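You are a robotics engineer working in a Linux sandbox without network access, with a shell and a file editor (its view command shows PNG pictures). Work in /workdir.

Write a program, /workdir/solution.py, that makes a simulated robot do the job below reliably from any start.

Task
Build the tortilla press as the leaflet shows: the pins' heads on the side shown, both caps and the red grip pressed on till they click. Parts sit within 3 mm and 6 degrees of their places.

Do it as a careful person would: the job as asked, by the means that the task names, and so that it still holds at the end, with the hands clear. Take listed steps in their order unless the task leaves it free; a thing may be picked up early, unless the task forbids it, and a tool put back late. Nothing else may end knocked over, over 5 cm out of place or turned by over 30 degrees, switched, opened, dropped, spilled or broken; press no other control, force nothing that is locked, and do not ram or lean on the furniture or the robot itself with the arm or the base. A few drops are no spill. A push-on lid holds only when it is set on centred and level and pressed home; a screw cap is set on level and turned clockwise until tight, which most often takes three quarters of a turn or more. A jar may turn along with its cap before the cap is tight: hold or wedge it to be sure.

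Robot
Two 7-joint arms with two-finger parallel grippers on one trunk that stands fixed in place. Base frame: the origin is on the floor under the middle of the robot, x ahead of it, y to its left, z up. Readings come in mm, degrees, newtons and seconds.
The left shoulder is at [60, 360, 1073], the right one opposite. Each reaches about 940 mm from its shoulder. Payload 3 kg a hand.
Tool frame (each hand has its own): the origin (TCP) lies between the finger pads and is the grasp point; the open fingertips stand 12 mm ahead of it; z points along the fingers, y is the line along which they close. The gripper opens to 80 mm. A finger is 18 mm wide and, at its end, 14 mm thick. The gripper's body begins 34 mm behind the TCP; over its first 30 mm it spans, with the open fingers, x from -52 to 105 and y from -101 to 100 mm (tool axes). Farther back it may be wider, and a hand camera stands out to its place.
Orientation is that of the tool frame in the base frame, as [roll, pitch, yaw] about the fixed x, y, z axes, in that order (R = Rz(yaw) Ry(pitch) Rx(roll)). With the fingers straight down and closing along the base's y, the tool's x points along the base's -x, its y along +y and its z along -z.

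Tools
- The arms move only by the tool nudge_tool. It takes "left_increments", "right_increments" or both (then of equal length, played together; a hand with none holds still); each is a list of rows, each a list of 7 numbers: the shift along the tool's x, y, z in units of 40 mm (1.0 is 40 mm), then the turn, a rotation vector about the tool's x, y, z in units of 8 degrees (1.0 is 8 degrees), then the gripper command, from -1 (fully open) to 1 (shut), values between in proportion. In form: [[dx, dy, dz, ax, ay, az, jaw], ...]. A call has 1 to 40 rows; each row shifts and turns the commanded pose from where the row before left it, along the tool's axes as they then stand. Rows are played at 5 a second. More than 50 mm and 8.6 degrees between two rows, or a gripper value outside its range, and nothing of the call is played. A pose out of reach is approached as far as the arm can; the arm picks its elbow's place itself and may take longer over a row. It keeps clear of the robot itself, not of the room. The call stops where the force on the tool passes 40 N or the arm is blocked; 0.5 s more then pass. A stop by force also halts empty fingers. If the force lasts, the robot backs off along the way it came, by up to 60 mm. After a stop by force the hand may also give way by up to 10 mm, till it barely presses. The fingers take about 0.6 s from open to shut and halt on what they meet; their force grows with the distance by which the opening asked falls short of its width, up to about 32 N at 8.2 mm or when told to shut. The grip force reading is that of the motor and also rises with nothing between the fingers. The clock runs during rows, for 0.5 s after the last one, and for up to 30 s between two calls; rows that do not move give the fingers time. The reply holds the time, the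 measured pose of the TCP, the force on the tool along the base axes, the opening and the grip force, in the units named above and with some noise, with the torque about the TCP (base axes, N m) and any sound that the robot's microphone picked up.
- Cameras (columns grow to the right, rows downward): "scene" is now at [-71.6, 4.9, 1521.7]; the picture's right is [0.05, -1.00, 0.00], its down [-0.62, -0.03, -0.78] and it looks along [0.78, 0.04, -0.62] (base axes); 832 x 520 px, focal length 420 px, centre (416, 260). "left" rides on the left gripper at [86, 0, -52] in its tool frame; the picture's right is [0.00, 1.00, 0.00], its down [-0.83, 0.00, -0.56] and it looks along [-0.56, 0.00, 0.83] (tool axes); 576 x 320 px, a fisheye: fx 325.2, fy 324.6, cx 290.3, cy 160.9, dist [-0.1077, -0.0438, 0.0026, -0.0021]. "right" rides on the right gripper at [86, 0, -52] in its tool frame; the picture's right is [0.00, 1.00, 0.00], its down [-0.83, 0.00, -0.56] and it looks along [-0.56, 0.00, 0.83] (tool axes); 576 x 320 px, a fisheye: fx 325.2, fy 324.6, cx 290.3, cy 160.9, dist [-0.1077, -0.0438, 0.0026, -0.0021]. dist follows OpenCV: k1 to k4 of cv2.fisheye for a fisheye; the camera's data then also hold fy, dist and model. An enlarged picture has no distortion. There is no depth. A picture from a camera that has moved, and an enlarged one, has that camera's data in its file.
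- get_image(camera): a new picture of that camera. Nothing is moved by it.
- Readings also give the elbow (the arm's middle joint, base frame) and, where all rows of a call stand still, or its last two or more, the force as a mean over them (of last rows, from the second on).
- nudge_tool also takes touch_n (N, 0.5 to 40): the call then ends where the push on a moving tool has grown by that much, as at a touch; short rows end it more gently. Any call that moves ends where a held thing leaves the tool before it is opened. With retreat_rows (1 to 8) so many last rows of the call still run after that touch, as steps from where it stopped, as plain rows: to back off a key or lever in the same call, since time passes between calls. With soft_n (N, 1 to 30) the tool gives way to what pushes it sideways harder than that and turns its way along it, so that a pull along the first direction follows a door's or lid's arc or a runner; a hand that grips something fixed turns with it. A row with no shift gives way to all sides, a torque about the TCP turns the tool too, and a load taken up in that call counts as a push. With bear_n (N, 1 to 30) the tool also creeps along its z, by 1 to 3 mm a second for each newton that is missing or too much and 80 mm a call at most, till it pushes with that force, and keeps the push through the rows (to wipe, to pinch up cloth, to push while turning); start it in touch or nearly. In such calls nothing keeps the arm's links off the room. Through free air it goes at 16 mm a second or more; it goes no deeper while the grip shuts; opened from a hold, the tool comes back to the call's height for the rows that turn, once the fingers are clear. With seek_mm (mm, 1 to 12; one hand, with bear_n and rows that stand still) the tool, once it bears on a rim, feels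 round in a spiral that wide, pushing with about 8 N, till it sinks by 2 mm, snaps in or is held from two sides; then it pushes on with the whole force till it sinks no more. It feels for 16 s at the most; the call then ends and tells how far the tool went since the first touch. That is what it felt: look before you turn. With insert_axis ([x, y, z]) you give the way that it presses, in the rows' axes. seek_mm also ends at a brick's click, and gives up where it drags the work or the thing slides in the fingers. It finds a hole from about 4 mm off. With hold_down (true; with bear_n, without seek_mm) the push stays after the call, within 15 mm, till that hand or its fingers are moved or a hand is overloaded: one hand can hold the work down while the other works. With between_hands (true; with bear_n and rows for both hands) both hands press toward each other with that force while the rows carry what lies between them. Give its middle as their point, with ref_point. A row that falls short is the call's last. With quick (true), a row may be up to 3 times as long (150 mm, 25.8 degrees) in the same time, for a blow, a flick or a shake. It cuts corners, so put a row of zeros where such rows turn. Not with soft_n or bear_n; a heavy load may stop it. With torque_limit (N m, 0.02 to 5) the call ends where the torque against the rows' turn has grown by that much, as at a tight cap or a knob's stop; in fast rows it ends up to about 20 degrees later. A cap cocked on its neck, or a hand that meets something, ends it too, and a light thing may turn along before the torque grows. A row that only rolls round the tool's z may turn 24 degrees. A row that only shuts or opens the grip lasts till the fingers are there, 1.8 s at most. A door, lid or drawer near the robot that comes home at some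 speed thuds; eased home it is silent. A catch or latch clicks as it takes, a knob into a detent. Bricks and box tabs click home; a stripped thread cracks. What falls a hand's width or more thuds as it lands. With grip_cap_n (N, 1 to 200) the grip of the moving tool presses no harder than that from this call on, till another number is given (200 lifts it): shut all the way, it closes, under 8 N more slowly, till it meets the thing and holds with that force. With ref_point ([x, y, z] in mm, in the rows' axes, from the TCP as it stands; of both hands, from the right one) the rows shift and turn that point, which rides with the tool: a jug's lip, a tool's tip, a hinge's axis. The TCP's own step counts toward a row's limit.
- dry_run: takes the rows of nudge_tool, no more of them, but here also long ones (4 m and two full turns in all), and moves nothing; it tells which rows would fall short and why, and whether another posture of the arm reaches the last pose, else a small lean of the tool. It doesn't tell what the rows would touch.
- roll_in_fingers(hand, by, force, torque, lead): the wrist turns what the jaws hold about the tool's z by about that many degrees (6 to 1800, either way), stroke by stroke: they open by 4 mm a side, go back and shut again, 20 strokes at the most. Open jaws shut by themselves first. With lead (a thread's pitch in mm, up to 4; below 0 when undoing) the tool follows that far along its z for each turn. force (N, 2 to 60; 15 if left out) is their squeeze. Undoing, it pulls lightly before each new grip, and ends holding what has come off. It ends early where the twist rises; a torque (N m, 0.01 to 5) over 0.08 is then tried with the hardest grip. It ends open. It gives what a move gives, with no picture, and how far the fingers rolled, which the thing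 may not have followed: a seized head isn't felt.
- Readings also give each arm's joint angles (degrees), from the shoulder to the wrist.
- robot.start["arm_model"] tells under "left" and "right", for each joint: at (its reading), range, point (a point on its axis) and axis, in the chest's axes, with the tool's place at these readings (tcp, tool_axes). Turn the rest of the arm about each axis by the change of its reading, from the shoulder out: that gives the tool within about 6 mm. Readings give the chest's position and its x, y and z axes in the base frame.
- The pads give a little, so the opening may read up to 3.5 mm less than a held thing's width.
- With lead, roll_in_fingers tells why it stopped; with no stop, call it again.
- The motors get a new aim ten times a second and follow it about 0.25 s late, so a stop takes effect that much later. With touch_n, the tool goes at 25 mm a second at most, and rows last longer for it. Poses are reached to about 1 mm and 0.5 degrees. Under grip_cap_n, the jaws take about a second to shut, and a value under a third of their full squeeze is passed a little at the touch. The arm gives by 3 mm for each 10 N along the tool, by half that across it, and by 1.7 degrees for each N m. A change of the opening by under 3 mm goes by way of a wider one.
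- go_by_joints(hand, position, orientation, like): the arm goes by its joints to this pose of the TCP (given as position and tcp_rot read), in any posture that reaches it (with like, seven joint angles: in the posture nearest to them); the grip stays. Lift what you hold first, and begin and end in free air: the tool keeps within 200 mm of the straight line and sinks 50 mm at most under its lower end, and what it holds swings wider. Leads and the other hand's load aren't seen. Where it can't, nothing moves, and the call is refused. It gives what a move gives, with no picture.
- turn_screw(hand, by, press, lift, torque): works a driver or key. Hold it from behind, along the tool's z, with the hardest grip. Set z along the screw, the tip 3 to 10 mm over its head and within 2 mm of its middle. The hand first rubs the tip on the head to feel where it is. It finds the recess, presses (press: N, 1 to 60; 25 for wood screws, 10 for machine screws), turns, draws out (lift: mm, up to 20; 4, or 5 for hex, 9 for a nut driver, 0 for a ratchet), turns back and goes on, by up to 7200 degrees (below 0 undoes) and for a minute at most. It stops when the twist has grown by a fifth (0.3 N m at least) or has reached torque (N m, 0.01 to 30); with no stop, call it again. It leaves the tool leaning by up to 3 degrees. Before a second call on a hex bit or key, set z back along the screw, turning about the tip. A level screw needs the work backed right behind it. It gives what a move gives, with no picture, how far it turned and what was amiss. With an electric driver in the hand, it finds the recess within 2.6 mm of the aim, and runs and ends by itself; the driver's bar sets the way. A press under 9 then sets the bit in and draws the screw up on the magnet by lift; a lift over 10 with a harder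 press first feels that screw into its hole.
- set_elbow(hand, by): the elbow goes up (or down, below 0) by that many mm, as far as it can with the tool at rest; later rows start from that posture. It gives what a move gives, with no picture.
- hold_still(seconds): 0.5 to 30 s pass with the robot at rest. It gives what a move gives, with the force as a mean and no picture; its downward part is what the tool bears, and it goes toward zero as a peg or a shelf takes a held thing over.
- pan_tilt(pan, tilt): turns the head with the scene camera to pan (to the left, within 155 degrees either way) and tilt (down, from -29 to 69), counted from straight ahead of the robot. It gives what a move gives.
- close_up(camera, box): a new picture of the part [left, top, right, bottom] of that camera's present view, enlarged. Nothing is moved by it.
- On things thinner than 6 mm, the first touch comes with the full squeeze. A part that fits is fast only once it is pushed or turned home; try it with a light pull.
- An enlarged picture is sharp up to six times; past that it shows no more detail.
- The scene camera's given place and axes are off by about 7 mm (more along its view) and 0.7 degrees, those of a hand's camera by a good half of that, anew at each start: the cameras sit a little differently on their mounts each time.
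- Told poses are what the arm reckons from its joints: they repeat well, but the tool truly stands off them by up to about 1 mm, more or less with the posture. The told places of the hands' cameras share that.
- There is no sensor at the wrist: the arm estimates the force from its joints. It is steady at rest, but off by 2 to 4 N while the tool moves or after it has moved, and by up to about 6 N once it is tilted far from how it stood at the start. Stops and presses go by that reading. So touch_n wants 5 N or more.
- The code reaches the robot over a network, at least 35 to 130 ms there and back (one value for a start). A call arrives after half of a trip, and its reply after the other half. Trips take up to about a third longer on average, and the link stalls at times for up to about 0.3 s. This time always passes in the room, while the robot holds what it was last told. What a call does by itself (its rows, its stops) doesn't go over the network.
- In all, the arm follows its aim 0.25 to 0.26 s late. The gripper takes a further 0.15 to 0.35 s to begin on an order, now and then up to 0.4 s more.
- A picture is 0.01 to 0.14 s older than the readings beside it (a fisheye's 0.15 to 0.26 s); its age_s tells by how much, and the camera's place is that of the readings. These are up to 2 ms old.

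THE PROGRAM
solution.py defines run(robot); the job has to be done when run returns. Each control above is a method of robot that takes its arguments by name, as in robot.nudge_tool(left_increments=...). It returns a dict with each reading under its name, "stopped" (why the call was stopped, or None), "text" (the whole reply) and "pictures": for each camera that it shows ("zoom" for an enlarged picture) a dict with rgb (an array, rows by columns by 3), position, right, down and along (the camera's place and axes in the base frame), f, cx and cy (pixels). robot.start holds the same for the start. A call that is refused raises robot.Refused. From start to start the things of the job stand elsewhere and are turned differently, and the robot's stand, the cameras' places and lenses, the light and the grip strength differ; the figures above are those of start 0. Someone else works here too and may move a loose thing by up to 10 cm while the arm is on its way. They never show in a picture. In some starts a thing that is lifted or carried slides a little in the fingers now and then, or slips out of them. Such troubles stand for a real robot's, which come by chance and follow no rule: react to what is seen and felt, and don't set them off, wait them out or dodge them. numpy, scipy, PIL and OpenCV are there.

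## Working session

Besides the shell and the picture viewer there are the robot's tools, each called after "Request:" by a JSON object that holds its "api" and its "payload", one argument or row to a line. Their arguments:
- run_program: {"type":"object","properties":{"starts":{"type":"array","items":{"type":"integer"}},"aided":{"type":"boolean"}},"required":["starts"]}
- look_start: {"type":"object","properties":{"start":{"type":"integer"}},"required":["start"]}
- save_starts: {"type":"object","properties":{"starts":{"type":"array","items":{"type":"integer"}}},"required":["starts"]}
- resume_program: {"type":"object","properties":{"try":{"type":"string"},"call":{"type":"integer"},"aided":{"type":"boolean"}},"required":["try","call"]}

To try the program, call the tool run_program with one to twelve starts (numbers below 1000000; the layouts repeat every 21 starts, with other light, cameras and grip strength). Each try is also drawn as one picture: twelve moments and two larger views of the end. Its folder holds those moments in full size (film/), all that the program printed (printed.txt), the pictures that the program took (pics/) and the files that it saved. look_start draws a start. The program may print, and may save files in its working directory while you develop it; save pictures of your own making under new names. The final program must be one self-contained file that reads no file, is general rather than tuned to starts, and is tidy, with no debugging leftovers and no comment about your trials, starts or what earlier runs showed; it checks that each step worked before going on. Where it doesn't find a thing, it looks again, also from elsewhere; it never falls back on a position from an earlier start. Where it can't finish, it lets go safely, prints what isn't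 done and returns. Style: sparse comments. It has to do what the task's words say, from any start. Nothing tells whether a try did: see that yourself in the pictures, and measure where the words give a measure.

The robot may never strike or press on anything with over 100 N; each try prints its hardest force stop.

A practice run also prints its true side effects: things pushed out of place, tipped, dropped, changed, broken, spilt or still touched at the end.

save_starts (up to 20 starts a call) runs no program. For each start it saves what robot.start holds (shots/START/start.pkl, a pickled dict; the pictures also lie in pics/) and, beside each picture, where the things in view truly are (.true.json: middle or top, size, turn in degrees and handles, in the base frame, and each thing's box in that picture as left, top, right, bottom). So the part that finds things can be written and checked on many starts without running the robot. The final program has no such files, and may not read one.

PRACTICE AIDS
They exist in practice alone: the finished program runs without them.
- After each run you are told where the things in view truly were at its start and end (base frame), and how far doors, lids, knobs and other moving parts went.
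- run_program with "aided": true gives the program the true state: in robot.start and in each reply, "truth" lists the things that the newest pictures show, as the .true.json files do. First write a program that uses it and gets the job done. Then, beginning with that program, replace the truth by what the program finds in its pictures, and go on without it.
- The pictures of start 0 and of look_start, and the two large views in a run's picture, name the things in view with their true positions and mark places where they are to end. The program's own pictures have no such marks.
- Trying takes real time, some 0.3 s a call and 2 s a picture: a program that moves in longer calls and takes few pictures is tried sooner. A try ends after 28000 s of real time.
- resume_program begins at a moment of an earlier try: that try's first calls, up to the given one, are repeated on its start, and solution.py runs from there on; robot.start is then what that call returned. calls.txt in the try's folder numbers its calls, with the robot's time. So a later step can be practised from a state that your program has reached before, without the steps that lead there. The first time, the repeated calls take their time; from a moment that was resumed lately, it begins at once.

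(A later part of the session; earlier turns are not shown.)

```bash
cd /workdir; cat src/f_job.py | head -420
```

```text
# ---------------------------------------------------------------- looking at parts and moving them about

class Worker:
    def __init__(self, robot):
        self.body, self.room = Body(robot), Room()
        self.plan, self.base = Planner(self.room), self.room.base
        self.left, self.right = self.body.arms
        self.ready = False

    def travel(self, arm, goal, then=None):
        first, joints, rest = self.plan.way(arm, goal, 22 if arm.load else 36, goal if then is None else then)
        if first:
            self.body.follow(arm, first)
        if joints is not None:
            self.body.swing_elbow(arm, joints)
        self.body.follow(arm, rest or [goal])
        self.check_load(arm)

    def check_load(self, arm):
        if arm.load and arm.opening < 0.7 * arm.width - 2:
            thing, arm.load = arm.load, None
            thing.carrier = thing.local = None
            raise Setback(f'the {thing.kind} has slipped out of the hand')

    def park(self, arm):
        goal = PARKING[arm.sign]
        if apart(arm.pose, goal)[0] > 20:
            self.travel(arm, goal)
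        joints = arm.posture(goal)
        if norm(arm.elbow(joints) - arm.elbow(arm.joints)) > 90:
            self.body.swing_elbow(arm, joints)

    def first_look(self, attempt):
        body, room = self.body, self.room
        for thing in room.things:
            thing.local = None
        for arm in body.arms:
            arm.asked = 80
        body.play({arm: arm.leg(arm.pose, PARKING[arm.sign], 36) for arm in body.arms}, 1)
        pan, tilt = HEAD_POSES[attempt % len(HEAD_POSES)]
        body.call('pan_tilt', pan=pan, tilt=tilt)
        for arm in body.arms:
            body.calibrate(arm)
        shot = body.panorama(750)
        room.find_counter(shot)
        for thing in (room.leaflet, self.base):
            if not room.find(shot, thing, 10):
                raise Setback(f'the {thing.kind} is not in view')
        seen = self.base.pose
        self.base.pose = level(*seen[:2, 3], room.top, yaw_of(seen))
        self.locate(self.base, slack=3)
        room.top = self.base.pose[2, 3]
        body.scene_error = room.register(shot, seen)
        shot.pose = shot.pose @ body.scene_error
        room.find_counter(shot)
        room.find(shot, room.leaflet, 2)
        room.survey(shot)
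        self.ready = True

    def overview(self):
        for arm in self.body.arms:
            self.park(arm)
        self.room.survey(self.body.panorama(self.room.front + 230))

    def look_about(self, kind):
        """Looks along the counter with the hands' cameras for a part that the head does not see."""
        room = self.room
        thing = next(t for t in room.things if t.kind == kind and t.local is None)
        for y in np.arange(room.right + 110, 750, 190):
            arm, middle = self.left if y > 50 else self.right, np.array([room.front + 170, y, room.top])
            if (goal := self.plan.viewpoint(arm, middle, 340)) is not None:
                self.park(self.body.other(arm))
                arm.asked = 80
                self.travel(arm, goal)
                if room.find(self.body.shoot(arm, middle + grid([-190, 190], [-170, 170], [0])), thing, 1, True):
                    return thing
        raise Setback(f'no {kind} is to be seen')

    def inspect(self, arm, thing, reach, slack=0.7):
        """Finds a loose thing near where it was, with the camera of a hand."""
        T = thing.pose
        shot = self.body.shoot(arm, apply(T, thing.shape.corners + np.sign(thing.shape.corners) * reach))
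        guesses = [T, T @ frame(R=rot(Z * 180))] if thing.kind in ('cap', 'grip') and reach > 8 else [T]
        T, merit = max((self.room.match(shot, thing, g, reach, reach, slack) for g in guesses), key=lambda m: m[1])
        if merit < 0.65 and reach > 8 and len(stances(thing.kind)) > 1:
            spot = level(*T[:2, 3], self.room.floor_at(*T[:2, 3]))
            others = (self.room.match(shot, thing, spot @ stance, reach, 180, slack) for stance in stances(thing.kind))
            T, merit = max([(T, merit), *others], key=lambda m: m[1] + 0.08 * (m[0] is T))
        if merit < 0.5:
            self.room.misses.append((thing.kind, thing.pose[:3, 3]))
            raise Setback(f'the {thing.kind} is not where it was')
        if thing.shape.radius > 100:
            ends = apply(T, thing.shape.centre + np.outer([-0.85, 0.85], X * thing.shape.hi[0]))
            details = [self.body.shoot(arm, cube(end, 36), 260) for end in ends if arm.sees(end)]
            T = self.room.settle([shot] + details, thing, T, 1.5, slack)[0]
        thing.pose = T
        if thing in self.room.on_rest():
            self.room.rest.pose = self.room.rest_under(thing)
        return shot

    def locate(self, thing, reach=25, slack=0.7, arm=None):
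        """Takes a hand's camera to a loose thing to find it more exactly."""
        arm = arm or (self.left if thing.pose[1, 3] > 0 else self.right)
        self.park(self.body.other(arm))
        goal = self.plan.viewpoint(arm, apply(thing.pose, thing.shape.centre) - (18, 0, 10), 260)
        if goal is None:
            raise Setback(f'the {thing.kind} is out of reach')
        arm.asked = 80
        self.travel(arm, goal)
        return self.inspect(arm, thing, reach, slack)

    def refit(self, shot, thing, sigmas, reach=2.5):
        """Adjusts the pose of a thing of the press in a picture that may show only a part of it."""
        T, support = fit([shot], thing.shape, thing.pose, sigmas, reach, self.base.pose[:3, :3],
                         cover=self.room.cover(thing))
        if support > 0.5:
            thing.pose = T
        return support > 0.5

    def way_out(self, thing):
        """The shift that frees a part: along its seat if it is in one, else up."""
        local = inv(self.base.pose) @ thing.pose
        for seat, (home, way, distance) in SEATS.items():
            offset = (home - local)[:3, 3]
            if seat.endswith(thing.kind) and norm(np.cross(offset, way)) < 5 and -5 < offset @ way < distance - 6:
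                return self.base.pose[:3, :3] @ way * (offset @ way - distance)
        return np.zeros(3)

    def seize(self, arm, thing, usable):
        """Closes a hand on a thing and gives the grasp; None if a closer look leaves no usable one."""
        body = self.body
        self.park(body.other(arm))
        arm.asked = 80
        grasp = self.plan.grasp(arm, thing, usable)
        for share, reach in ((1, 14), (0.4, 5)):
            if grasp:
                self.travel(arm, self.plan.within_reach(arm, backed(grasp.tool, grasp.back * share)), grasp.tool)
                before = thing.pose
                self.inspect(arm, thing, reach)
                same = max(apart(before, thing.pose)) < 2.5 and Grasp(thing.pose @ inv(grasp.held), thing, grasp.width)
                grasp = self.plan.grasp(arm, thing, usable) or same
        if not grasp:
            return None
        body.set_jaws(arm, grasp.opening)
        if apart(arm.pose, backed(grasp.tool, 26))[0] > 8:
            self.travel(arm, backed(grasp.tool, 26), grasp.tool)
        body.trim(arm, backed(grasp.tool, 26), 0.9)
        if body.feel(arm, grasp.tool, 8, 3):
            raise Setback(f'the fingers met something on their way to the {thing.kind}')
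        body.trim(arm, grasp.tool, 0.9)
        body.shut(arm)
        if not grasp.width - 6 < arm.opening < grasp.width + 2.5:
            raise Setback(f'the fingers did not close on the {thing.kind}')
        return grasp

    def pick(self, arm, thing, usable):
        if grasp := self.seize(arm, thing, usable):
            thing.attach(arm)
            thing.local = shifted(thing.local, -Y * apply(thing.local, inv(grasp.held)[:3, 3])[1])
            arm.load, arm.width = thing, grasp.width
            self.lift(arm)
        return bool(grasp)

    def lift(self, arm):
        out = self.way_out(arm.load)
        self.body.go(arm, shifted(arm.pose, out if out.any() else Z * 22), 6)
        self.check_load(arm)

    def let_go(self, arm, carrier=None, back=60):
        if thing := arm.load:
            thing.attach(carrier)
        arm.load = None
        self.body.set_jaws(arm, min(80, arm.opening + 12))
        self.body.go(arm, self.plan.within_reach(arm, backed(arm.pose, back)), 10)

    def put_down(self, arm, places):
        thing = arm.load
        self.look_in_hand(arm, [self.body.shoot(arm, apply(thing.pose, thing.shape.corners * 1.3))])
        neat = ((self.plan.setting_down(arm, thing, thing.local, arm.width, place), place) for place in places)
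        anyhow = ((self.plan.dropping(arm, place), None) for place in places[::8])
        tool, place = next((way for way in itertools.chain(neat, anyhow) if way[0] is not None), (None, None))
        if tool is None:
            raise Setback(f'there is no place to put the {thing.kind} down')
        self.travel(arm, shifted(tool, Z * 16))
        self.body.feel(arm, shifted(tool, -Z * 1.5), 6, 1.2)
        self.check_load(arm)
        self.let_go(arm, back=40)
        thing.pose = place
        if place is None:
            raise Setback(f'the {thing.kind} could not be put down level')

    def free_hands(self):
        """Puts down what the hands hold and takes them away from the counter."""
        for arm in sorted(self.body.arms, key=lambda a: a.load is not None):
            with contextlib.suppress(Setback):
                self.check_load(arm)
                if arm.load:
                    self.lift(arm)
                    self.put_down(arm, list(itertools.islice(self.plan.places(arm.load, arm.pose[:3, 3]), 300)))
            with contextlib.suppress(Setback):
                if arm.load:
                    self.body.feel(arm, shifted(arm.pose, Z * (self.room.top + 12 - arm.pose[2, 3])), 6, 2)
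                if arm.load or arm.pose[2, 3] < self.room.top + 160:
                    self.let_go(arm)
            self.park(arm)

    def look_in_hand(self, arm, shots):
        """Finds how the part lies between the fingers; it may have slid or swung in them."""
        thing, axes, middle = arm.load, arm.pose[:3, :3], arm.pose[:3, 3]
        shape, cover = thing.shape, self.room.cover(thing)
        rolls = [thing.pose @ frame(R=rot(X * shape.period * k / 3)) for k in (0, 1, -1)] if shape.period else [thing.pose]
        guesses = [turned(T, axes[:, 1] * a, middle) for T in rolls for a in spread(16, 1.5 if shape.radius > 100 else 4)]
        slides = grid(spread(9, 1.3), [0], spread(9, 1.3)) @ axes.T
        starts = [thing.pose] + [T for _, T in search(shots[0], shape, guesses, slides, 1.3, cover, 2)]
        play = (2, 0.4, 1.5, 1.5 if shape.period else 0.02, 1, 0.4)

        def best_fit(poses, bonus):
            found = [fit(shots, shape, T, play, 2, axes, pivot=middle, cover=cover) for T in poses]
            return max(found, key=lambda f: f[1] + bonus * (f is found[0]))

        T, support = best_fit(starts, 0.1)
        if support < 0.8 and shape.period:
            # The bright stripe along a shiny part can pass for its edge.
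            T, support = best_fit([turned(T, axes[:, 1] * a, apply(arm.pose, Z * 5)) for a in (0, -3.5, 3.5, -7, 7)], 0.05)
        if support > 0.45:
            thing.pose = T
        return support > 0.45

    def slide_base(self, yaw, wanted_y):
        """Drags the base by a pair of its posts to the front of the counter, and turns it to a yaw."""
        body, base = self.body, self.base
        for _ in range(6):
            paths = list(itertools.islice(self.plan.slides(yaw, np.clip(base.pose[1, 3], wanted_y, wanted_y + 35)), 3))
            if paths and apart(paths[0][-1], base.pose)[0] < 18 and abs(wrap(yaw - yaw_of(base.pose))) < 7:
                return
            drags = [(self.plan.drag(body.arms, path), len(path)) for path in paths]
            if not any(drag[3] for drag, _ in drags):
                raise Setback('there is no way to slide the base')
            arm, hold, opening, path = next((drag for drag, whole in drags if len(drag[3]) > min(whole - 1, 12)),
                                            max((drag for drag, _ in drags), key=lambda drag: len(drag[3])))
            self.park(body.other(arm))
            arm.asked = 80
            self.travel(arm, backed(base.pose @ hold, 75), base.pose @ hold)
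            self.inspect(arm, base, 10)
            body.trim(arm, backed(base.pose @ hold, 50), 1)
            if body.feel(arm, base.pose @ hold, 8):
                raise Setback('the fingers met something on their way to the base')
            body.shut(arm, opening)
            if arm.opening < 26:
                raise Setback('the fingers did not close on the base')
            stopped = body.play({arm: [T @ hold for T in path]}, 2)
            T = arm.pose @ inv(hold)
            base.pose = level(*T[:2, 3], base.pose[2, 3], yaw_of(T))
            self.let_go(arm)
            if stopped and 'left the tool' not in stopped:
                raise Setback('the base met something')
            self.locate(base, arm=arm)


# ---------------------------------------------------------------- the job

class Builder(Worker):
    def __init__(self, robot):
        super().__init__(robot)
        self.fitted, self.rest_drawn = {}, False

    def fetch(self, arms, seat):
        """Gets a part for a seat into one of these hands."""
        kind = seat.split()[-1]
        parts = [t for t in self.room.known(*self.fitted.values()) if t.kind == kind] or [self.look_about(kind)]
        parts.sort(key=lambda t: not self.way_out(t).any())
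        remedies = [lambda: self.locate(parts[0]), lambda: self.make_room(parts[0])] + [lambda: self.draw_out(options)] * 2
        for _ in range(9):
            options = [(arm, thing, self.plan.good_for(arm, thing, seat)) for thing in parts for arm in arms]
            for option in options:
                if self.plan.grasp(*option) and self.pick(*option):
                    return option[0]
            if not self.bring_nearer(options):
                if not remedies:
                    break
                remedies.pop(0)()
        raise Setback(f'there is no way to bring the {kind} to its place')

    def bring_nearer(self, options):
        """Moves a part to where a hand gets a usable grasp on it; tells whether there was a way to try."""
        for giver, (taker, thing, usable) in itertools.product((self.right, self.left), options):
            if (place := self.plan.relay(giver, taker, thing, usable)) is not None:
                if self.pick(giver, thing, lambda g: self.plan.setting_down(giver, thing, g.held, g.width, place) is not None):
                    self.put_down(giver, [place])
                return True
        return False

    def make_room(self, thing):
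        """Draws the rest nearer for a pin that is too far, or slides the base away from a part that is too near it."""
        (_, y, z), yaw = thing.pose[:3, 3], yaw_of(self.base.pose)
        if thing in self.room.on_rest() and not self.rest_drawn:
            self.draw_rest(self.right)
        elif abs(y - self.base.pose[1, 3]) < 185 and z < self.room.top + 32:
            self.slide_base(yaw - wrap(yaw, 180), y + (200 if y < self.base.pose[1, 3] else -235))

    def draw_out(self, options):
        """Draws a part that is boxed in into the open, with the shut fingers pressed on its top."""
        body, plan, thing = self.body, self.plan, options[0][1]

        def fetchable():
            return any(plan.grasp(*option) or any(plan.relay(giver, *option) is not None for giver in body.arms)
                       for option in options if option[1] is thing)

        for arm, hold, shift in plan.tugs(body.arms, thing, fetchable):
            self.park(body.other(arm))
            arm.asked = 80
            self.travel(arm, backed(thing.pose @ hold, 70), thing.pose @ hold)
            self.inspect(arm, thing, 14)
            body.set_jaws(arm, 0)
            top = frame((thing.pose @ hold)[:3, 3], arm.pose[:3, :3])
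            body.trim(arm, shifted(top, Z * 12), 1)
            body.feel(arm, shifted(top, -Z * 4), 5, 1)
            body.play({arm: arm.leg(arm.pose, shifted(arm.pose, shift), 4)}, bear_n=6)
            body.go(arm, backed(arm.pose, 50))
            thing.pose = shifted(thing.pose, shift)
            self.locate(thing, arm=arm)
            break

    def draw_rest(self, arm):
        """The rest is no part of the press, so it is moved once only, and by less than 5 cm."""
        rest, pins = self.room.rest, self.room.on_rest()
        if self.seize(arm, rest, bool):
            self.rest_drawn, start = True, arm.pose
            self.body.feel(arm, shifted(start, unit((arm.hubs[0] - rest.pose[:3, 3]) * [1, 1, 0]) * 41), 12, 4)
            for thing in (rest, *pins):
                thing.pose = shifted(thing.pose, (arm.pose - start)[:3, 3] * [1, 1, 0])
            self.let_go(arm)

    def footing(self, seat):
        """The pose of the base as the part that this seat is on has it."""
        if seat not in UNDER:
            return self.base.pose
        T = self.fitted[UNDER[seat]].pose
        flips = [np.eye(3)] + FLIPS.get(UNDER[seat], [])
        return max((T @ frame(R=flip) @ inv(SEATS[UNDER[seat]][0]) for flip in flips), key=lambda T: T[2, 2])

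    def sight(self, arm, seat):
        """Measures the held part against the press, from the hand and from the head."""
        thing, base = arm.load, self.base
        home = base.pose @ SEATS[seat][0]
        around = np.vstack([apply(thing.pose, thing.shape.corners), cube(home[:3, 3], 60)])
        near = self.body.shoot(arm, around)
        seen = thing.kind != 'plate' and self.refit(near, base, BASE_PLAY)
        if seat in UNDER:
            self.refit(near, self.fitted[UNDER[seat]], (0.7, 1.5, 0.3, 0.1, 0.1, 0.8))
        far = self.body.shoot_scene(np.vstack([around, apply(base.pose, base.shape.corners)]))
        T, support = fit([far], base.shape, base.pose, (3, 3, 0.3, 0.1, 0.1, 0.2), 3, far.pose[:3, :3],
                         cover=self.room.cover(base))
        shots = [near] if near.f > 450 else [self.body.shoot(arm, apply(thing.pose, thing.shape.corners * 1.3), 300), near]
        if support > 0.5 and apart(T, base.pose)[0] < 7:
            far.pose = base.pose @ inv(T) @ far.pose
            shots.append(far)
        elif not seen:
            raise Setback('the base is not where it was')
        if not self.look_in_hand(arm, shots):
            raise Setback(f'the {thing.kind} is not seen in the hand')

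    def aim(self, arm, seat):
        """The pose of the hand when the part that it holds is home."""
        tool = self.plan.seating(arm, arm.load, arm.load.local, arm.width, seat, self.footing(seat))
        if tool is None:
            raise Setback(f'the {arm.load.kind} is held badly')
        return shifted(tool, self.base.pose[:3, 0] * AIM_OFF.get(seat, 0))

    def line_up(self, arm, seat):
        """Brings the held part in line with its seat; gives the hand's pose at home and the way in."""
        _, way, distance = SEATS[seat]
        for look in range(5):
            self.check_load(arm)
            tool, inward = self.aim(arm, seat), self.footing(seat)[:3, :3] @ way
            staged = shifted(tool, -inward * (distance + (0 if look else 8)))
            error = (staged - arm.pose)[:3, 3]
            settled = look and norm(np.cross(error, inward)) < 1.5 and apart(staged, arm.pose)[1] < 1
            if look == 0:
                self.travel(arm, staged, tool)
            else:
                self.body.trim(arm, staged)
            if settled or look == 4:
                return tool, inward
            self.sight(arm, seat)

    def slide_in(self, arm, seat, depth, enough):
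        """Slides the held part to a depth from home; where it catches, it is drawn back and tried a little aside."""
        for offset in ((0, 0), (0, 0), (0, 1.4), (0, -1.4), (1.3, 0), (-1.3, 0), (0, 2.8), (0, -2.8)):
            tool, inward = self.line_up(arm, seat)
            start = arm.pose
            tool = shifted(tool, offset[0] * tool[:3, 1] + offset[1] * np.cross(inward, tool[:3, 1]))
            if any(offset):
                self.body.trim(arm, shifted(tool, -inward * SEATS[seat][2]))
            self.body.feel(arm, shifted(tool, inward * depth), 8, 1.5)
            self.check_load(arm)
            if (arm.pose - tool)[:3, 3] @ inward > enough:
                return tool, inward
            self.body.go(arm, start, 5)
        if seat == 'high pin':
            self.fitted.pop('lever').attach(None)
        raise Setback(f'the {seat} does not go in')

    def press(self, arm, seat, helper=None):
        """Pushes the held part on, against the other hand if there is one, till it clicks."""
        body, clicks = self.body, self.body.clicks
        tool, inward = self.slide_in(arm, seat, -3, -5.5)
        idle, post = arm.force, helper and helper.pose
        if body.clicks == clicks:
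            body.feel(arm, shifted(tool, inward), 7, 0.5)
        for _ in range(24):
            self.check_load(arm)
            beyond, push = (arm.pose - tool)[:3, 3] @ inward, (idle - arm.force) @ inward
            if body.clicks > clicks or beyond > 6 or push > 25:
                break
            steps = {arm: [shifted(arm.pose, inward * 0.7)]}
            if helper:
                steps[helper] = [shifted(helper.pose, -inward * np.clip((helper.pose - post)[:3, 3] @ inward, 0, 1))]
```

```bash
cd /workdir; sed -n 420,610p src/f_job.py
```

```text
                steps[helper] = [shifted(helper.pose, -inward * np.clip((helper.pose - post)[:3, 3] @ inward, 0, 1))]
            if body.play(steps):
                break
        eased = np.clip((idle - arm.force) @ inward * 0.15, 0, 3)
        body.play({hand: [shifted(hand.pose, inward * eased * side)] for hand, side in ((arm, -1), (helper, 1)) if hand})
        if body.clicks <= clicks:
            raise Setback(f'the {seat} did not click')

    def straighten(self, arm, seat):
        """Swings the plate or the lever into line with the base, by the part that has just been put on it."""
        aside = (inv(self.base.pose) @ arm.load.pose)[1, 3]
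        if abs(aside) > 0.8:
            play = np.sign(aside) * (0.9 if seat == 'block' else 0.3)
            self.body.feel(arm, shifted(arm.pose, Z * 0.5 - self.base.pose[:3, 1] * (aside + play)), 7, 0.7)
            under, hinge = self.fitted[UNDER[seat]], SEATS['low pin' if seat == 'block' else 'high pin'][0][:3, 3]
            under.local = turned(under.local, -Z * np.degrees(aside / (SEATS[seat][0][0, 3] - hinge[0])), hinge)

    def butt_lever(self, arm):
        """Brings the lever's hole in line with the posts' by touching the stop behind them."""
        along, aimed = self.base.pose[:3, 0], shifted(arm.pose, -self.base.pose[:3, 0] * AIM_OFF['lever'])
        touched = self.body.feel(arm, shifted(aimed, along * 6 + Z * 0.5), 6, 0.6)
        self.body.go(arm, shifted(arm.pose, -along * 1.8) if touched else aimed)
        arm.load.pose = shifted(arm.load.pose, along * (SEATS['lever'][0] - inv(self.base.pose) @ arm.load.pose)[0, 3])

    def measure(self, shot, thing, seat):
        """Finds a part on the press; tells whether it is seen in its seat. A pin may still stand out."""
        shape, (home, way, _) = thing.shape, SEATS[seat]
        if thing.kind == 'pin':
            guesses = [thing.pose @ frame(R=rot(X * a)) for a in (0, 20, 40)]
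            shifts = np.outer(np.arange(-30, 8, 1.2), self.base.pose[:3, :3] @ way)
            thing.pose = search(shot, shape, guesses, shifts, 1.2, self.room.cover(thing), 1)[0][1]
        spin = 10 * abs(way) if shape.period else np.zeros(3)
        seen = self.refit(shot, thing, (2, 3, 0.5, *(1.5 + spin)), 3)
        offset, angle = self.error(thing, seat)
        if thing.kind == 'pin':
            offset = np.cross(offset, way)
        return seen and norm(offset) < 4 and angle < 5

    def error(self, thing, seat):
        """How a part's middle lies from its place, and how far the part is turned."""
        home, T = SEATS[seat][0], thing.local
        offset = apply(T, thing.shape.centre) - apply(home, thing.shape.centre)
        if thing.shape.period:
            return offset, norm(swing(T[:3, 0], home[:3, 0]))
        return offset, min(apart(T @ frame(R=flip), home)[1] for flip in [np.eye(3)] + FLIPS.get(thing.kind, []))

    def leave(self, arm, seat):
        """Lets go of a part and looks whether it is in its seat, if need be also from higher up."""
        thing, clicks = arm.load, self.body.clicks
        self.let_go(arm, self.base, 130 if thing.shape.radius > 100 else 70)
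        left_at = thing.local
        for look in range(2):
            if look:
                self.locate(self.base, arm=arm)
            pose, corners = thing.pose, thing.shape.corners
            shot = self.body.shoot(arm, apply(pose, corners * 1.2 + np.sign(corners) * 25))
            self.refit(shot, self.base, BASE_PLAY)
            thing.pose = pose
            if self.measure(shot, thing, seat) and self.body.clicks == clicks:
                if not thing.shape.period:
                    upright = turned(thing.local, swing(thing.local[:3, 2], np.sign(thing.local[2, 2]) * Z))
                    thing.local = shifted(upright, Z * (SEATS[seat][0] - upright)[2, 3])
                self.fitted[seat] = thing
                return
            thing.local = left_at
        thing.attach(None)
        raise Setback(f'the {seat} is not in its place')

    def bring_base_round(self, first):
        """The base is to stand in reach, with its low posts toward the robot and room for a hand beside the lever."""
        room, (x, y), yaw = self.room, self.base.pose[:2, 3], yaw_of(self.base.pose)
        if first or abs(x - room.front - BERTH) > 30 or abs(yaw) > 14 or not -140 < y < 215:
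            beside = [t.pose[1, 3] + 192 for t in room.known() if t.kind in ('lever', 'grip') and t.carrier is None]
            self.slide_base(0, min(max([0, *beside]), 175))

    def fit_plate(self):
        plate, yaw = self.room.plate, yaw_of(self.base.pose)
        if plate.local is not None and not self.plan.grasp(self.left, plate, self.plan.good_for(self.left, plate, 'plate')):
            self.slide_base(yaw - wrap(yaw, 180), self.base.pose[1, 3])
        self.fit_loose([self.left, self.right], 'plate')

    def fit_loose(self, arms, seat):
        arm = self.fetch(arms, seat)
        self.slide_in(arm, seat, *((-2.5, -7) if arm.load.kind == 'pin' else (1.5, -2.5)))
        if seat in UNDER:
            self.straighten(arm, seat)
        if seat == 'lever':
            self.butt_lever(arm)
        self.leave(arm, seat)

    def back_pin(self, arm, seat):
        """Pushes a pin home with the shut fingers of a hand and keeps them there."""
        body, pin = self.body, self.fitted[seat]
        out = Y * (12 + max(0, -self.error(pin, seat)[0][1]))
        head = apply(SEATS[seat][0], X * -48.5)
        holds = [frame(head - R @ (-8, 0, 11), R) for R in (pointing(-90, 30, lean) for lean in (15, 25, 5, 35))]
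        hold = next((h for h in holds if self.plan.fits(arm, self.base.pose @ shifted(h, -out), [0])), None)
        if hold is None:
            raise Setback('the head of the pin is out of reach')
        arm.asked = 80
        self.travel(arm, backed(self.base.pose @ shifted(hold, -out), 60))
        self.refit(body.shoot(arm, cube(apply(self.base.pose, head), 70)), self.base, (2, 2, 0.6, 0.1, 0.1, 0.5))
        body.set_jaws(arm, 0)
        before = self.base.pose @ shifted(hold, -out)
        body.trim(arm, backed(before, 25))
        if body.feel(arm, before, 8, 2):
            raise Setback('the fingers met something on their way to the pin')
        body.feel(arm, self.base.pose @ shifted(hold, Y), 6, 0.7)
        if (inv(self.base.pose) @ arm.pose - hold)[1, 3] < -7:
            raise Setback('the pin does not go home')
        pin.local = shifted(pin.local, -Y * self.error(pin, seat)[0][1])

    def fit_cap(self, seat):
        arm, helper, across = self.fetch([self.left], seat), self.right, self.base.pose[:3, 1]
        self.travel(arm, shifted(self.aim(arm, seat), across * 50))
        self.back_pin(helper, seat.replace('cap', 'pin'))
        self.press(arm, seat, helper)
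        self.body.go(helper, backed(shifted(helper.pose, -across * 8), 40), 6)
        self.park(helper)
        self.leave(arm, seat)

    def fit_grip(self):
        arm = self.fetch([self.right, self.left], 'grip')
        self.press(arm, 'grip')
        self.straighten(arm, 'grip')
        self.leave(arm, 'grip')

    def step(self, seat):
        if seat == 'plate':
            return self.fit_plate()
        self.bring_base_round(seat == 'low pin')
        if seat == 'grip':
            return self.fit_grip()
        if seat.endswith('cap'):
            return self.fit_cap(seat)
        self.fit_loose([self.left, self.right] if seat == 'block' else [self.right, self.left], seat)

    def review(self):
        """Looks over the press; a loose part that has left its seat counts as not fitted."""
        shot, errors = self.locate(self.base), {}
        for seat, thing in list(self.fitted.items()):
            believed = thing.local
            if self.measure(shot, thing, seat):
                offset, angle = self.error(thing, seat)
                errors[seat] = norm(offset), angle
            if seat not in errors or thing.kind != 'pin':
                thing.local = believed
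        last = next(reversed(self.fitted), 'grip')
        if last not in errors and not last.endswith(('cap', 'grip')):
            self.fitted.pop(last).attach(None)
        return errors

    def build(self):
        setbacks = in_a_row = 0
        while len(self.fitted) < len(SEATS) and setbacks < 40 and in_a_row < 9:
            try:
                if not self.ready:
                    self.first_look(setbacks)
                elif in_a_row:
                    self.free_hands()
                    self.overview()
                    self.review()
                self.step(next(seat for seat in SEATS if seat not in self.fitted))
                in_a_row = 0
            except Setback as setback:
                print(f'Setback: {setback}.')
                setbacks, in_a_row = setbacks + 1, in_a_row + 1
            self.plan.bend = 50 - 7 * np.clip(in_a_row - 1, 0, 2)
        self.finish()

    def finish(self):
        missing = [seat for seat in SEATS if seat not in self.fitted]
        if not missing:
            with contextlib.suppress(Setback):
                for seat, (distance, angle) in self.review().items():
                    print(f'The {seat} is {distance:.1f} mm and {angle:.1f} degrees from its place.')
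        if self.ready:
            with contextlib.suppress(Setback):
                self.free_hands()
        print(f'Not fitted: {", ".join(missing)}.' if missing else 'The press is built.')


def run(robot):
    Builder(robot).build()
```

```bash
cd /workdir; cat src/e_plan.py
```

```text
# ---------------------------------------------------------------- choosing grasps and ways

# Where a part may be held: the point, the axis that the fingers close along (None: any across a round part),
# the width, and how far ahead of the TCP the point may lie.
DEEP, ANY, TIPS = (2, 3.5, 5, 6.5), (2, 4, 6.5, 9, 11), (6, 7, 8)
SHAFT = 8
HOLDS = {
    'plate': [((7, 0, 30.5), Y, 32, DEEP)],
    'block': [((0, 0, 0), Y, 56, ANY), ((0, 0, 0), X, 40, ANY), ((0, 0, 0), Z, 30, ANY)],
    'lever': [((-5, 0, 0), Y, 32, ANY), ((-35, 0, 0), Y, 32, ANY), ((30, 0, 0), Y, 32, ANY), ((0, 0, 0), Z, 22, ANY)],
    'grip': [((-5, 0, 0), None, 28, DEEP)],
    'cap': [((-3, 0, 0), None, 22, DEEP)],
    'pin': [((-42, 0, 0), None, 22, DEEP), ((4, 0, 0), None, SHAFT, TIPS), ((37, 0, 0), None, SHAFT, TIPS)],
    'rest': [((4, y, 13), X, 40, ANY) for y in (-51, 51)],
}
# In the leaflet's order: where each part belongs on the base, the way that it goes in, and from how far.
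SEATS = {
    'plate': (frame((-17.9, 0, 32.6)), -Z, 86),
    'low pin': (level(-109.2, -2.7, 62.6, 90), Y, 84),
    'low cap': (level(-109.2, 43.6, 62.3, -90), -Y, 18),
    'block': (frame((53.8, 0, 67.8)), -Z, 20),
    'lever': (frame((-10.8, 0, 94)), -Z, 34),
    'high pin': (level(105.2, -2.7, 94, 90), Y, 84),
    'high cap': (level(105.2, 43.6, 93.7, -90), -Y, 18),
    'grip': (frame((-152.3, 0, 94)), X, 35),
}
UNDER = {'block': 'plate', 'grip': 'lever'}
AIM_OFF = {'plate': 0.5, 'lever': -2}
TILTS = (0, 6, -6, 12, -12, 18, -18, 25, 33, 42)
STEEPEST, TIPPING = 36, 31
BERTH, LONG_TURN, INLAND = 140, 40, 95
BASE_PLAY = (1.5, 1.5, 0.6, 0.1, 0.1, 0.3)
FLIPS = {'block': [rot(Z * 180), rot(X * 180), rot(Y * 180)], 'lever': [rot(X * 180)]}


def backed(T, distance):
    return T @ frame((0, 0, -distance))


class Grasp:
    def __init__(self, tool, thing, width):
        self.tool, self.width = tool, width
        self.held = inv(tool) @ thing.pose
        self.opening = min(width + (11 if thing.kind == 'pin' else 16), 80)
        self.back = 140 if thing.shape.radius > 100 else 75


class Planner:
    def __init__(self, room):
        self.room, self.bend = room, 50

    def gap(self, points, ignore=()):
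        """The least room left between padded points and the counter, the walls and the things."""
        room, p, padding = self.room, points[:, :3], points[:, 3]
        free = np.minimum(np.maximum(p[:, 2] - room.top, room.front - 10 - p[:, 0]), room.front + 495 - p[:, 0])
        free = np.minimum(free, np.maximum(p[:, 1] - (room.right - 52), room.front - 220 - p[:, 0]))
        for thing in room.known(*ignore):
            T = thing.pose
            near = norm(p - apply(T, thing.shape.centre), axis=1) < thing.shape.radius + 40
            if near.any():
                distance = thing.shape.distance(apply(inv(T), p[near])) - (10 if thing is room.leaflet else 0)
                free[near] = np.minimum(free[near], distance)
        return (free - padding).min()

    def hand_gap(self, tool, opening, load=None, ignore=()):
        points = hand_points(opening)
        if load is not None:
            points = np.vstack([points, np.c_[apply(load.local, load.shape.skin), np.zeros(len(load.shape.skin))]])
        return self.gap(np.c_[apply(tool, points[:, :3]), points[:, 3]], [load, *ignore])

    def link_gap(self, arm, joints):
        """The room that the elbow and the forearm keep from what stands to the right of the counter."""
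        balls = arm.links(joints)
        out = balls[:, :2] * [-1, 1] + [self.room.front - 220, 45 - self.room.right]
        return (np.where(out.min(1) > 0, norm(out, axis=1), out.max(1)) - balls[:, 3]).min()

    def postures(self, arm, T):
        """The postures for a pose that keep the arm clear, the one with the highest elbow first."""
        for inward in (0, 15, 30, 45):
            if (joints := arm.posture(T, inward)) is None:
                return
            if self.link_gap(arm, joints) > (18 if arm.load else 25):
                yield joints

    def reaches(self, arm, *poses):
        """Whether the arm gets to these poses. While a grasp is still to be chosen, some reach is kept in reserve."""
        for T in poses:
            if arm.sign * T[1, 3] < arm.sign * PARKING[-arm.sign][1, 3] + 100:
                return False
            joints = next(self.postures(arm, T), None)
            if joints is None or (joints[3] < self.bend and not arm.load):
                return False
        return True

    def fits(self, arm, tool, openings, ignore=()):
        least = -0.5 if arm.load else 0
        return self.reaches(arm, tool) and all(self.hand_gap(tool, o, ignore=ignore) > least for o in openings)

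    def leeways(self, arm, postures):
        """How well postures keep from the furniture and from the ends of the joints' ranges, up to a score of 20."""
        return [min(self.link_gap(arm, joints), 4 * arm.spare(joints), 20) for joints in postures]

    def elbow_swing(self, arm, path, stops, ends):
        """At which stop on a path the arm had best change its posture, and to which; also the leeway that it then has."""
        def free(a, b):
            return all(self.hand_gap(arm.forward(a + s * (b - a))[0], arm.opening, arm.load) > 18 for s in (0.2, 0.5, 0.8))

        ahead = [arm.joints] + arm.track(arm.joints, path)
        before = [20] * (stops[0] + 1) + self.leeways(arm, ahead[stops[0] + 1:])
        awkward = ends and norm(arm.elbow(ahead[-1]) - arm.elbow(ends[0])) > 90
        best, needed = (0, None, min(before)), min(before) + (-1 if awkward else 6)
        for end in ends:
            if needed < 20:
                back = arm.track(end, path[::-1] + [arm.pose])[::-1]
                after = self.leeways(arm, back)
                for stop in stops:
                    leeway = min(before[:stop + 1] + after[stop:])
                    if leeway > needed and abs(back[stop][2]) < 70 and free(ahead[stop], back[stop]):
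                        best, needed = (stop, back[stop], leeway), leeway
        return best

    def viewpoint(self, arm, point, distance):
        for tilt, heading in itertools.product((0, 12, 24), (180, 150, 210, 120, 240)):
            R = pointing(heading, tilt)
            tool = frame(point - R @ apply(MOUNT, Z * distance), R)
            if self.reaches(arm, tool) and self.hand_gap(tool, 80) > 25:
                return tool
        return None

    def grasps(self, thing):
        """Ways to take a thing as it lies, the plainest first; each comes as a list of ever shallower grasps."""
        T, options = thing.pose, []
        liked = {'pin': 12, 'cap': 12}.get(thing.kind, 0)
        for rank, (point, axis, width, rises) in enumerate(HOLDS[thing.kind]):
            if axis is not None:
                closings = [T[:3, :3] @ axis] if abs(T[2, :3] @ axis) < 0.3 else []
            elif abs(T[2, 0]) < 0.5:
                closings = [unit(np.cross(Z, T[:3, 0]))]
            else:
                closings = [T[:3, :3] @ rot(X * a) @ Z for a in np.arange(0, 180, thing.shape.period)]
                point = X * np.sign(T[2, 0]) * (thing.shape.hi[0] - 7)
            leans = spread(24 if width == SHAFT else 8 if axis is None else 0, 4)
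            for closing, side, tilt, lean in itertools.product(closings, (1, -1), TILTS, leans):
                heading = np.degrees(np.arctan2(-side * closing[0], side * closing[1]))
                facing = rot(Z * heading)[:, 0] @ T[:3, 0] > 0
                cost = 10 * rank + abs(tilt - liked) / 3 + abs(lean) + 5 * facing
                options.append((cost, apply(T, point), width, rises, heading, tilt, lean))
        for _, point, width, rises, heading, tilt, lean in sorted(options, key=lambda o: o[0]):
            yield [Grasp(backed(frame(point, pointing(heading, tilt, lean)), rise), thing, width) for rise in rises]

    def grasp(self, arm, thing, usable):
        """The plainest grasp that is free, in reach and good for what comes next."""
        if norm(thing.pose[:3, 3] - arm.hubs[0]) > 950:
            return None
        for depths in self.grasps(thing):
            if usable(depths[-1]) and self.reaches(arm, depths[0].tool, backed(depths[-1].tool, 40)):
                free = (g for g in depths
                        if all(self.hand_gap(backed(g.tool, d), g.opening) > 0 for d in (0, 12, 30, 60)))
                if grasp := next(filter(usable, itertools.islice(free, 2)), None):
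                    return grasp
        return None

    def seating(self, arm, thing, held, width, seat, on=None):
        """The pose of the hand when what it holds is home, or None if it can't bring it there."""
        if width == SHAFT:
            return None
        home, way, distance = SEATS[seat]
        base = self.room.base.pose if on is None else on
        home, way = base @ home, base[:3, :3] @ way
        if thing.shape.period:
            tool = home @ inv(held)
            sideways = np.cross(Z, home[:3, 0])
            away = np.sign(sideways[0]) if thing.kind != 'grip' else 1
            lean = away * np.degrees(np.arctan2(tool[:3, 2] @ sideways, -tool[2, 2]))
            leans = (0, 10, -10) if thing.kind == 'grip' else (8, 16, 24, 32, 0)
            tools = [turned(tool, home[:3, 0] * away * (a - lean), home[:3, 3]) for a in leans]
        else:
            tools = [home @ frame(R=flip) @ inv(held) for flip in [np.eye(3)] + FLIPS.get(thing.kind, [])]
        if thing.kind == 'cap' and (tools[0][:3, 0] @ way > 0 or tools[0][:3, 2] @ way < -0.03):
            return None
        spare = 3 if thing.kind == 'pin' else 0
        for tool in tools:
            if (tool[2, 2] < -0.5 and self.fits(arm, shifted(tool, -way * spare), (width, width + 9), [thing])
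                    and self.fits(arm, shifted(tool, -way * distance), (width,), [thing])):
                return tool
        return None

    def good_for(self, arm, thing, seat):
        """A test whether a grasp lets the hand bring a thing to a seat."""
        answers = {}

        def usable(grasp):
            key = tuple(np.round(grasp.held[:3] * [20, 20, 20, 1]).ravel())
            if key not in answers:
                answers[key] = self.seating(arm, thing, grasp.held, grasp.width, seat) is not None
            return answers[key]
        return usable

    def places(self, thing, near):
        """Free poses for a thing on the counter, those near a point first."""
        room, stance = self.room, stances(thing.kind)[0]
        spots = grid(room.front + np.arange(45, 240, 25), np.arange(-400, 600, 25))
        for x, y in sorted(spots, key=lambda spot: norm(spot - near[:2]) + 3 * max(0, room.front + INLAND - spot[0])):
            for yaw in (0, -45, -90, 45, 90, 135, -135, 180):
                T = level(x, y, room.top, yaw) @ stance
                points = apply(T, thing.shape.skin)
                if points[:, 0].min() > room.front + 22 and points[:, 1].min() > room.right + 30 and all(
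                        t.shape.distance(apply(inv(t.pose), points)).min() > 24 for t in room.known(thing)):
                    yield T

    def layings(self, thing, held, width, place):
        """Poses of the hand that leave a thing in a place. One that was standing is let go on an edge, to tip over."""
        def steepest(flips, count):
            return sorted((flat @ frame(R=flip) @ inv(held) for flip in flips), key=lambda T: T[2, 2])[:count]

        flat, period = level(*place[:3, 3], yaw_of(place)), thing.shape.period
        if period:
            tools = steepest(rot(np.outer(np.arange(0, 360, period), X)), 0 if width == SHAFT else 2)
            tools += steepest(rot(np.outer(np.arange(0, 360, 10), X)), 2)
        else:
            tools = steepest([np.eye(3)] + FLIPS.get(thing.kind, []), 2)
        for tool in tools:
            erect = swing(tool[:3, 2], -Z)
            if norm(erect) < STEEPEST + TIPPING:
                tool = turned(tool, unit(erect) * max(0, norm(erect) - STEEPEST), place[:3, 3])
                yield shifted(tool, Z * (self.room.top - apply(tool @ held, thing.shape.points)[:, 2].min()))

    def setting_down(self, arm, thing, held, width, place):
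        return next((T for T in self.layings(thing, held, width, place) if self.reaches(arm, backed(T, 50))
                     and self.fits(arm, shifted(T, Z), (width, width + 9), [thing])), None)

    def dropping(self, arm, place):
        """A pose of the hand that brings what it holds, however that lies, close above a place; or None."""
        points = np.vstack([hand_points(arm.width)[:, :3], apply(arm.load.local, arm.load.shape.skin)])
        for heading in (180, 90, 270, 0):
            R = pointing(heading)
            tool = frame([*(place[:3, 3] - R @ arm.load.local[:3, 3])[:2], self.room.top + 2 - (points @ R[2]).min()], R)
            if self.reaches(arm, tool, backed(tool, 50)) and self.hand_gap(tool, min(80, arm.width + 12), arm.load) > 0:
                return tool
        return None

    def relay(self, giver, taker, thing, usable):
        """A grasp for one hand, and a place to leave the thing in, from where a hand gets a usable grasp."""
        home, lying = thing.pose, stances(thing.kind)[0]
        first = self.grasp(giver, thing, lambda g: list(self.layings(thing, g.held, g.width, lying)))
        thing.pose = lying
        hopeful = first and any(usable(depths[-1]) for depths in self.grasps(thing))
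        thing.pose = home
        if not hopeful:
            return None
        middle = np.array([self.room.front + INLAND, 250 * giver.sign if giver is taker else 0])
        for place in itertools.islice(self.places(thing, middle), 150):
            if self.setting_down(giver, thing, first.held, first.width, place) is not None:
                if self.holds_at(thing, place, lambda: self.grasp(taker, thing, usable)):
                    return place
        return None

    def holds_at(self, thing, place, test):
        """Whether a test would hold with the thing in another place, also if it ended up a little off."""
        home = thing.local
        for off in (1, -1):
            thing.pose = shifted(turned(place, Z * 2 * off), np.array([2, 2, 0]) * off)
            if not (passed := test()):
                break
        thing.local = home
        return passed

    def tugs(self, arms, thing, fetchable):
        """Ways to draw a part along to where it can be fetched: the hand, its pose on top of the part, and the shift."""
        room, home = self.room, thing.pose
        skin, middle = apply(home, thing.shape.skin), apply(home, thing.shape.centre)

        def clearance(shift):
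            return min([t.shape.distance(apply(inv(t.pose), skin[skin[:, 2] > middle[2] - 4] + shift)).min()
                        for t in room.known(thing)] + [(skin + shift)[:, 0].min() - room.front])

        shifts = [rot(Z * a) @ X * distance for a in range(0, 360, 30) for distance in (20, 40, 70, 110)]
        shifts = [v for v in shifts if abs(room.floor_at(*(middle + v)[:2]) - room.floor_at(*middle[:2])) < 1
                  and all(clearance(v * share) > min(clearance(0), 8) - 1 for share in (0.1, 0.25, 0.5, 0.75, 1))]
        for shift in sorted(shifts, key=lambda v: norm(v) / 6 - min(clearance(v), 60))[:12]:
            worth = self.holds_at(thing, shifted(home, shift), fetchable)
            for ahead, arm, heading in itertools.product((0, 5, 10) if worth else (), arms, (180, 135, 225, 90, 270)):
                tool = frame([*(middle + ahead * unit(shift))[:2], skin[:, 2].max() + 12], pointing(heading))
                if all(self.fits(arm, shifted(tool, v), [0], [thing]) for v in (Z * 70, 0, shift / 2, shift)):
                    yield arm, inv(home) @ tool, shift

    def within_reach(self, arm, T):
        inward = unit((arm.hubs[0] - T[:3, 3]) * [1, 1, 0])
        return next((U for U in (shifted(T, inward * d) for d in range(0, 160, 20))
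                     if arm.posture(U) is not None), T)

    def way(self, arm, goal, stride, then):
        """A path to a goal from where the hand can go on to another pose: in two parts, with a posture between them.

        The way to a pose that is near is straight; any other goes up, across and down, as low as is safe.
        A part is carried over the counter rather than along its edge.
        """
        start, opening, room = arm.pose, max(arm.opening, arm.asked), self.room
        beyond, ends = arm.leg(goal, then, 25), list(self.postures(arm, then))

        def gaps(path):
            return (self.hand_gap(T, opening, arm.load) for T in thinned(np.array(path), 24))

        def raised(T, height, back, aside):
            back = np.clip(T[0, 3] - room.front - (INLAND if arm.load else -100), 0, back)
            return self.within_reach(arm, shifted(T, [-back, -arm.sign * aside, max(0, room.top + height - T[2, 3])]))

        def inland(T):
            return shifted(T, X * max(0, room.front + INLAND - T[0, 3])) if arm.load else T

        def leg(a, b, step):
            return arm.leg(a, b, min(stride, step)) if apart(a, b)[0] > 1 else []

        at_ends = min(gaps([start, goal]))
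        if np.all(np.array(apart(start, goal)) < (130, 20)):
            path = arm.leg(start, goal, min(stride, 12))
            if all(g > min(at_ends - 1, 8) for g in gaps(arm.leg(start, goal, 6))) \
                    and min(self.leeways(arm, arm.track(arm.joints, path + beyond))) > 0:
                return [], None, path
        for aside, height, back in itertools.product((0, 120), (60, 90, 125, 160, 200, 250), (0, 90)):
            high = [raised(T, height, back, aside) for T in (start, goal)]
            a, b = map(inland, high)
            across = leg(high[0], a, stride) + arm.leg(a, b, stride, ends[0] if ends else None) + leg(b, high[1], stride)
            least = min(14, min(gaps(high)) - 1) if height > 160 else 14
            if all(g > least for g in gaps(across)):
                up, down = leg(start, high[0], 16), leg(high[1], goal, 16)
                if all(g > min(at_ends, 6 if aside else 0) - 1 for g in gaps([start] + up + down)):
                    path = up + across + down
                    stop, joints, leeway = self.elbow_swing(arm, path + beyond, range(len(up), len(up + across) + 1), ends)
                    if leeway > 4:
                        return path[:stop], joints, path[stop:]
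        raise Setback(f'there is no free way for the {arm.side} hand')

    def slide_gap(self, path):
        """The least room that the base keeps from loose things on its way along these poses."""
        room, least = self.room, np.inf
        slab = room.base.shape.solids[0]
        rim = thinned(slab.edges[:, 0], 16)
        for thing in room.known(room.base):
            for T in path:
                if thing.carrier is None and norm(T[:3, 3] - apply(thing.pose, thing.shape.centre)) < thing.shape.radius + 190:
                    least = min(least, slab.distance(apply(inv(T) @ thing.pose, thing.shape.skin)).min(),
                                thing.shape.distance(apply(inv(thing.pose) @ T, rim)).min())
        return least

    def slides(self, yaw, wanted_y):
        """Free ways to slide the base to the front of the counter and turn it to a yaw, the best first.

        A long turn is a stroke of its own, made on the spot where there is most room for it.
        """
        start = self.room.base.pose
        (x, y, z), now = start[:3, 3], yaw_of(start)
        front, by = self.room.front + BERTH, wrap(yaw - now + 90) - 90
        margin = min(8, self.slide_gap([start]) - 2)

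        def line(*stops):
            return [level(*(a[:2] + (b[:2] - a[:2]) * s), z, a[2] + (b[2] - a[2]) * s)
                    for a, b in zip(np.array(stops), np.array(stops)[1:])
                    for s in np.linspace(0, 1, int(max(norm(b[:2] - a[:2]) / 5, abs(b[2] - a[2]) / 2)) + 2)[1:]]

        def tightness(hub):
            gap = self.slide_gap([level(*hub, z, now + a) for a in np.linspace(0, by, 25)])
            return abs(hub[1] - y) / 50 - min(gap, 20) - 0.8 * hub[0]

        if abs(by) > LONG_TURN:
            hubs = sorted(grid(front + np.array([5, -3]), y + spread(100, 5)), key=tightness)[:8]
            routes = [[(*hub, now + np.sign(by) * LONG_TURN), (*hub, now + by)] for hub in hubs[:3] if norm(hub - (x, y)) < 15]
            routes += [[*via, (*hub, now)] for hub in hubs for via in ([], [(hub[0], y, now)])]
        else:
            ends = sorted(wanted_y + spread(130, 10), key=lambda v: abs(v - wanted_y - 1))
            routes = ([*via, (front, end, now + by)] for end in ends if self.slide_gap([level(front, end, z, yaw)]) > 12
                      for via in ([], [(front, y, now + by)], [(x, end, now + by)]))
        paths = (line((x, y, now), *route) for route in routes)
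        return (path for path in paths if self.slide_gap(path[::3]) > margin)

    def base_holds(self, path):
        """Holds on a pair of posts, each with the opening to ask for and the part of a path that it is good for."""
        base = self.room.base
        turns = np.cumsum(wrap(np.diff([yaw_of(T) for T in [base.pose] + path])))
        pairs = sorted([(-109.2, 0, 64), (105.2, 0, 82)], key=lambda p: apply(base.pose, p)[0])
        pairs += [(40, 0, 97)] * (sum(t.kind == 'pin' and t.carrier is base for t in self.room.things) == 2)
        if abs(turns[-1]) > LONG_TURN:
            # A plain grip slips in a long turn. Set aslant, the fingers take the tall posts like a spanner.
            for heading in (180, 0):
                yield frame((105.2, 0, 82), pointing(heading - 51.5 * np.sign(turns[-1]))), 53, path
        for tilt, point, heading in itertools.product((0, 18), pairs, (180, 0)):
            yield frame(point, pointing(heading, tilt)), 0, path[:(abs(turns) <= LONG_TURN).sum()]

    def drag(self, arms, whole):
        """The hand, hold and opening that take the base farthest along a path, and that part of the path."""
        base, best = self.room.base, (None, None, None, [])
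        riders = [base] + [t for t in self.room.things if t.carrier is base]
        arms = sorted(arms, key=lambda a: norm(a.hubs[0] - whole[len(whole) // 2][:3, 3]))
        for (hold, opening, path), arm in itertools.product(self.base_holds(whole), arms):
            tool = base.pose @ hold
            if len(path) > len(best[3]) and self.fits(arm, tool, [80, 68 if opening else 80]) \
                    and self.fits(arm, backed(tool, 75), [80]):
                count, roll = 0, arm.posture(tool)[6]
                for index in [*range(4, len(path) - 1, 5), len(path) - 1]:
                    tool = path[index] @ hold
                    if not self.fits(arm, tool, [80], riders) or not self.reaches(arm, backed(tool, 50)):
                        break
                    roll, before = arm.posture(tool)[6], roll
                    if abs(roll - before) > 90:
                        break
                    count = index + 1
                if count > len(best[3]):
                    best = arm, hold, opening, path[:count]
        return best
```

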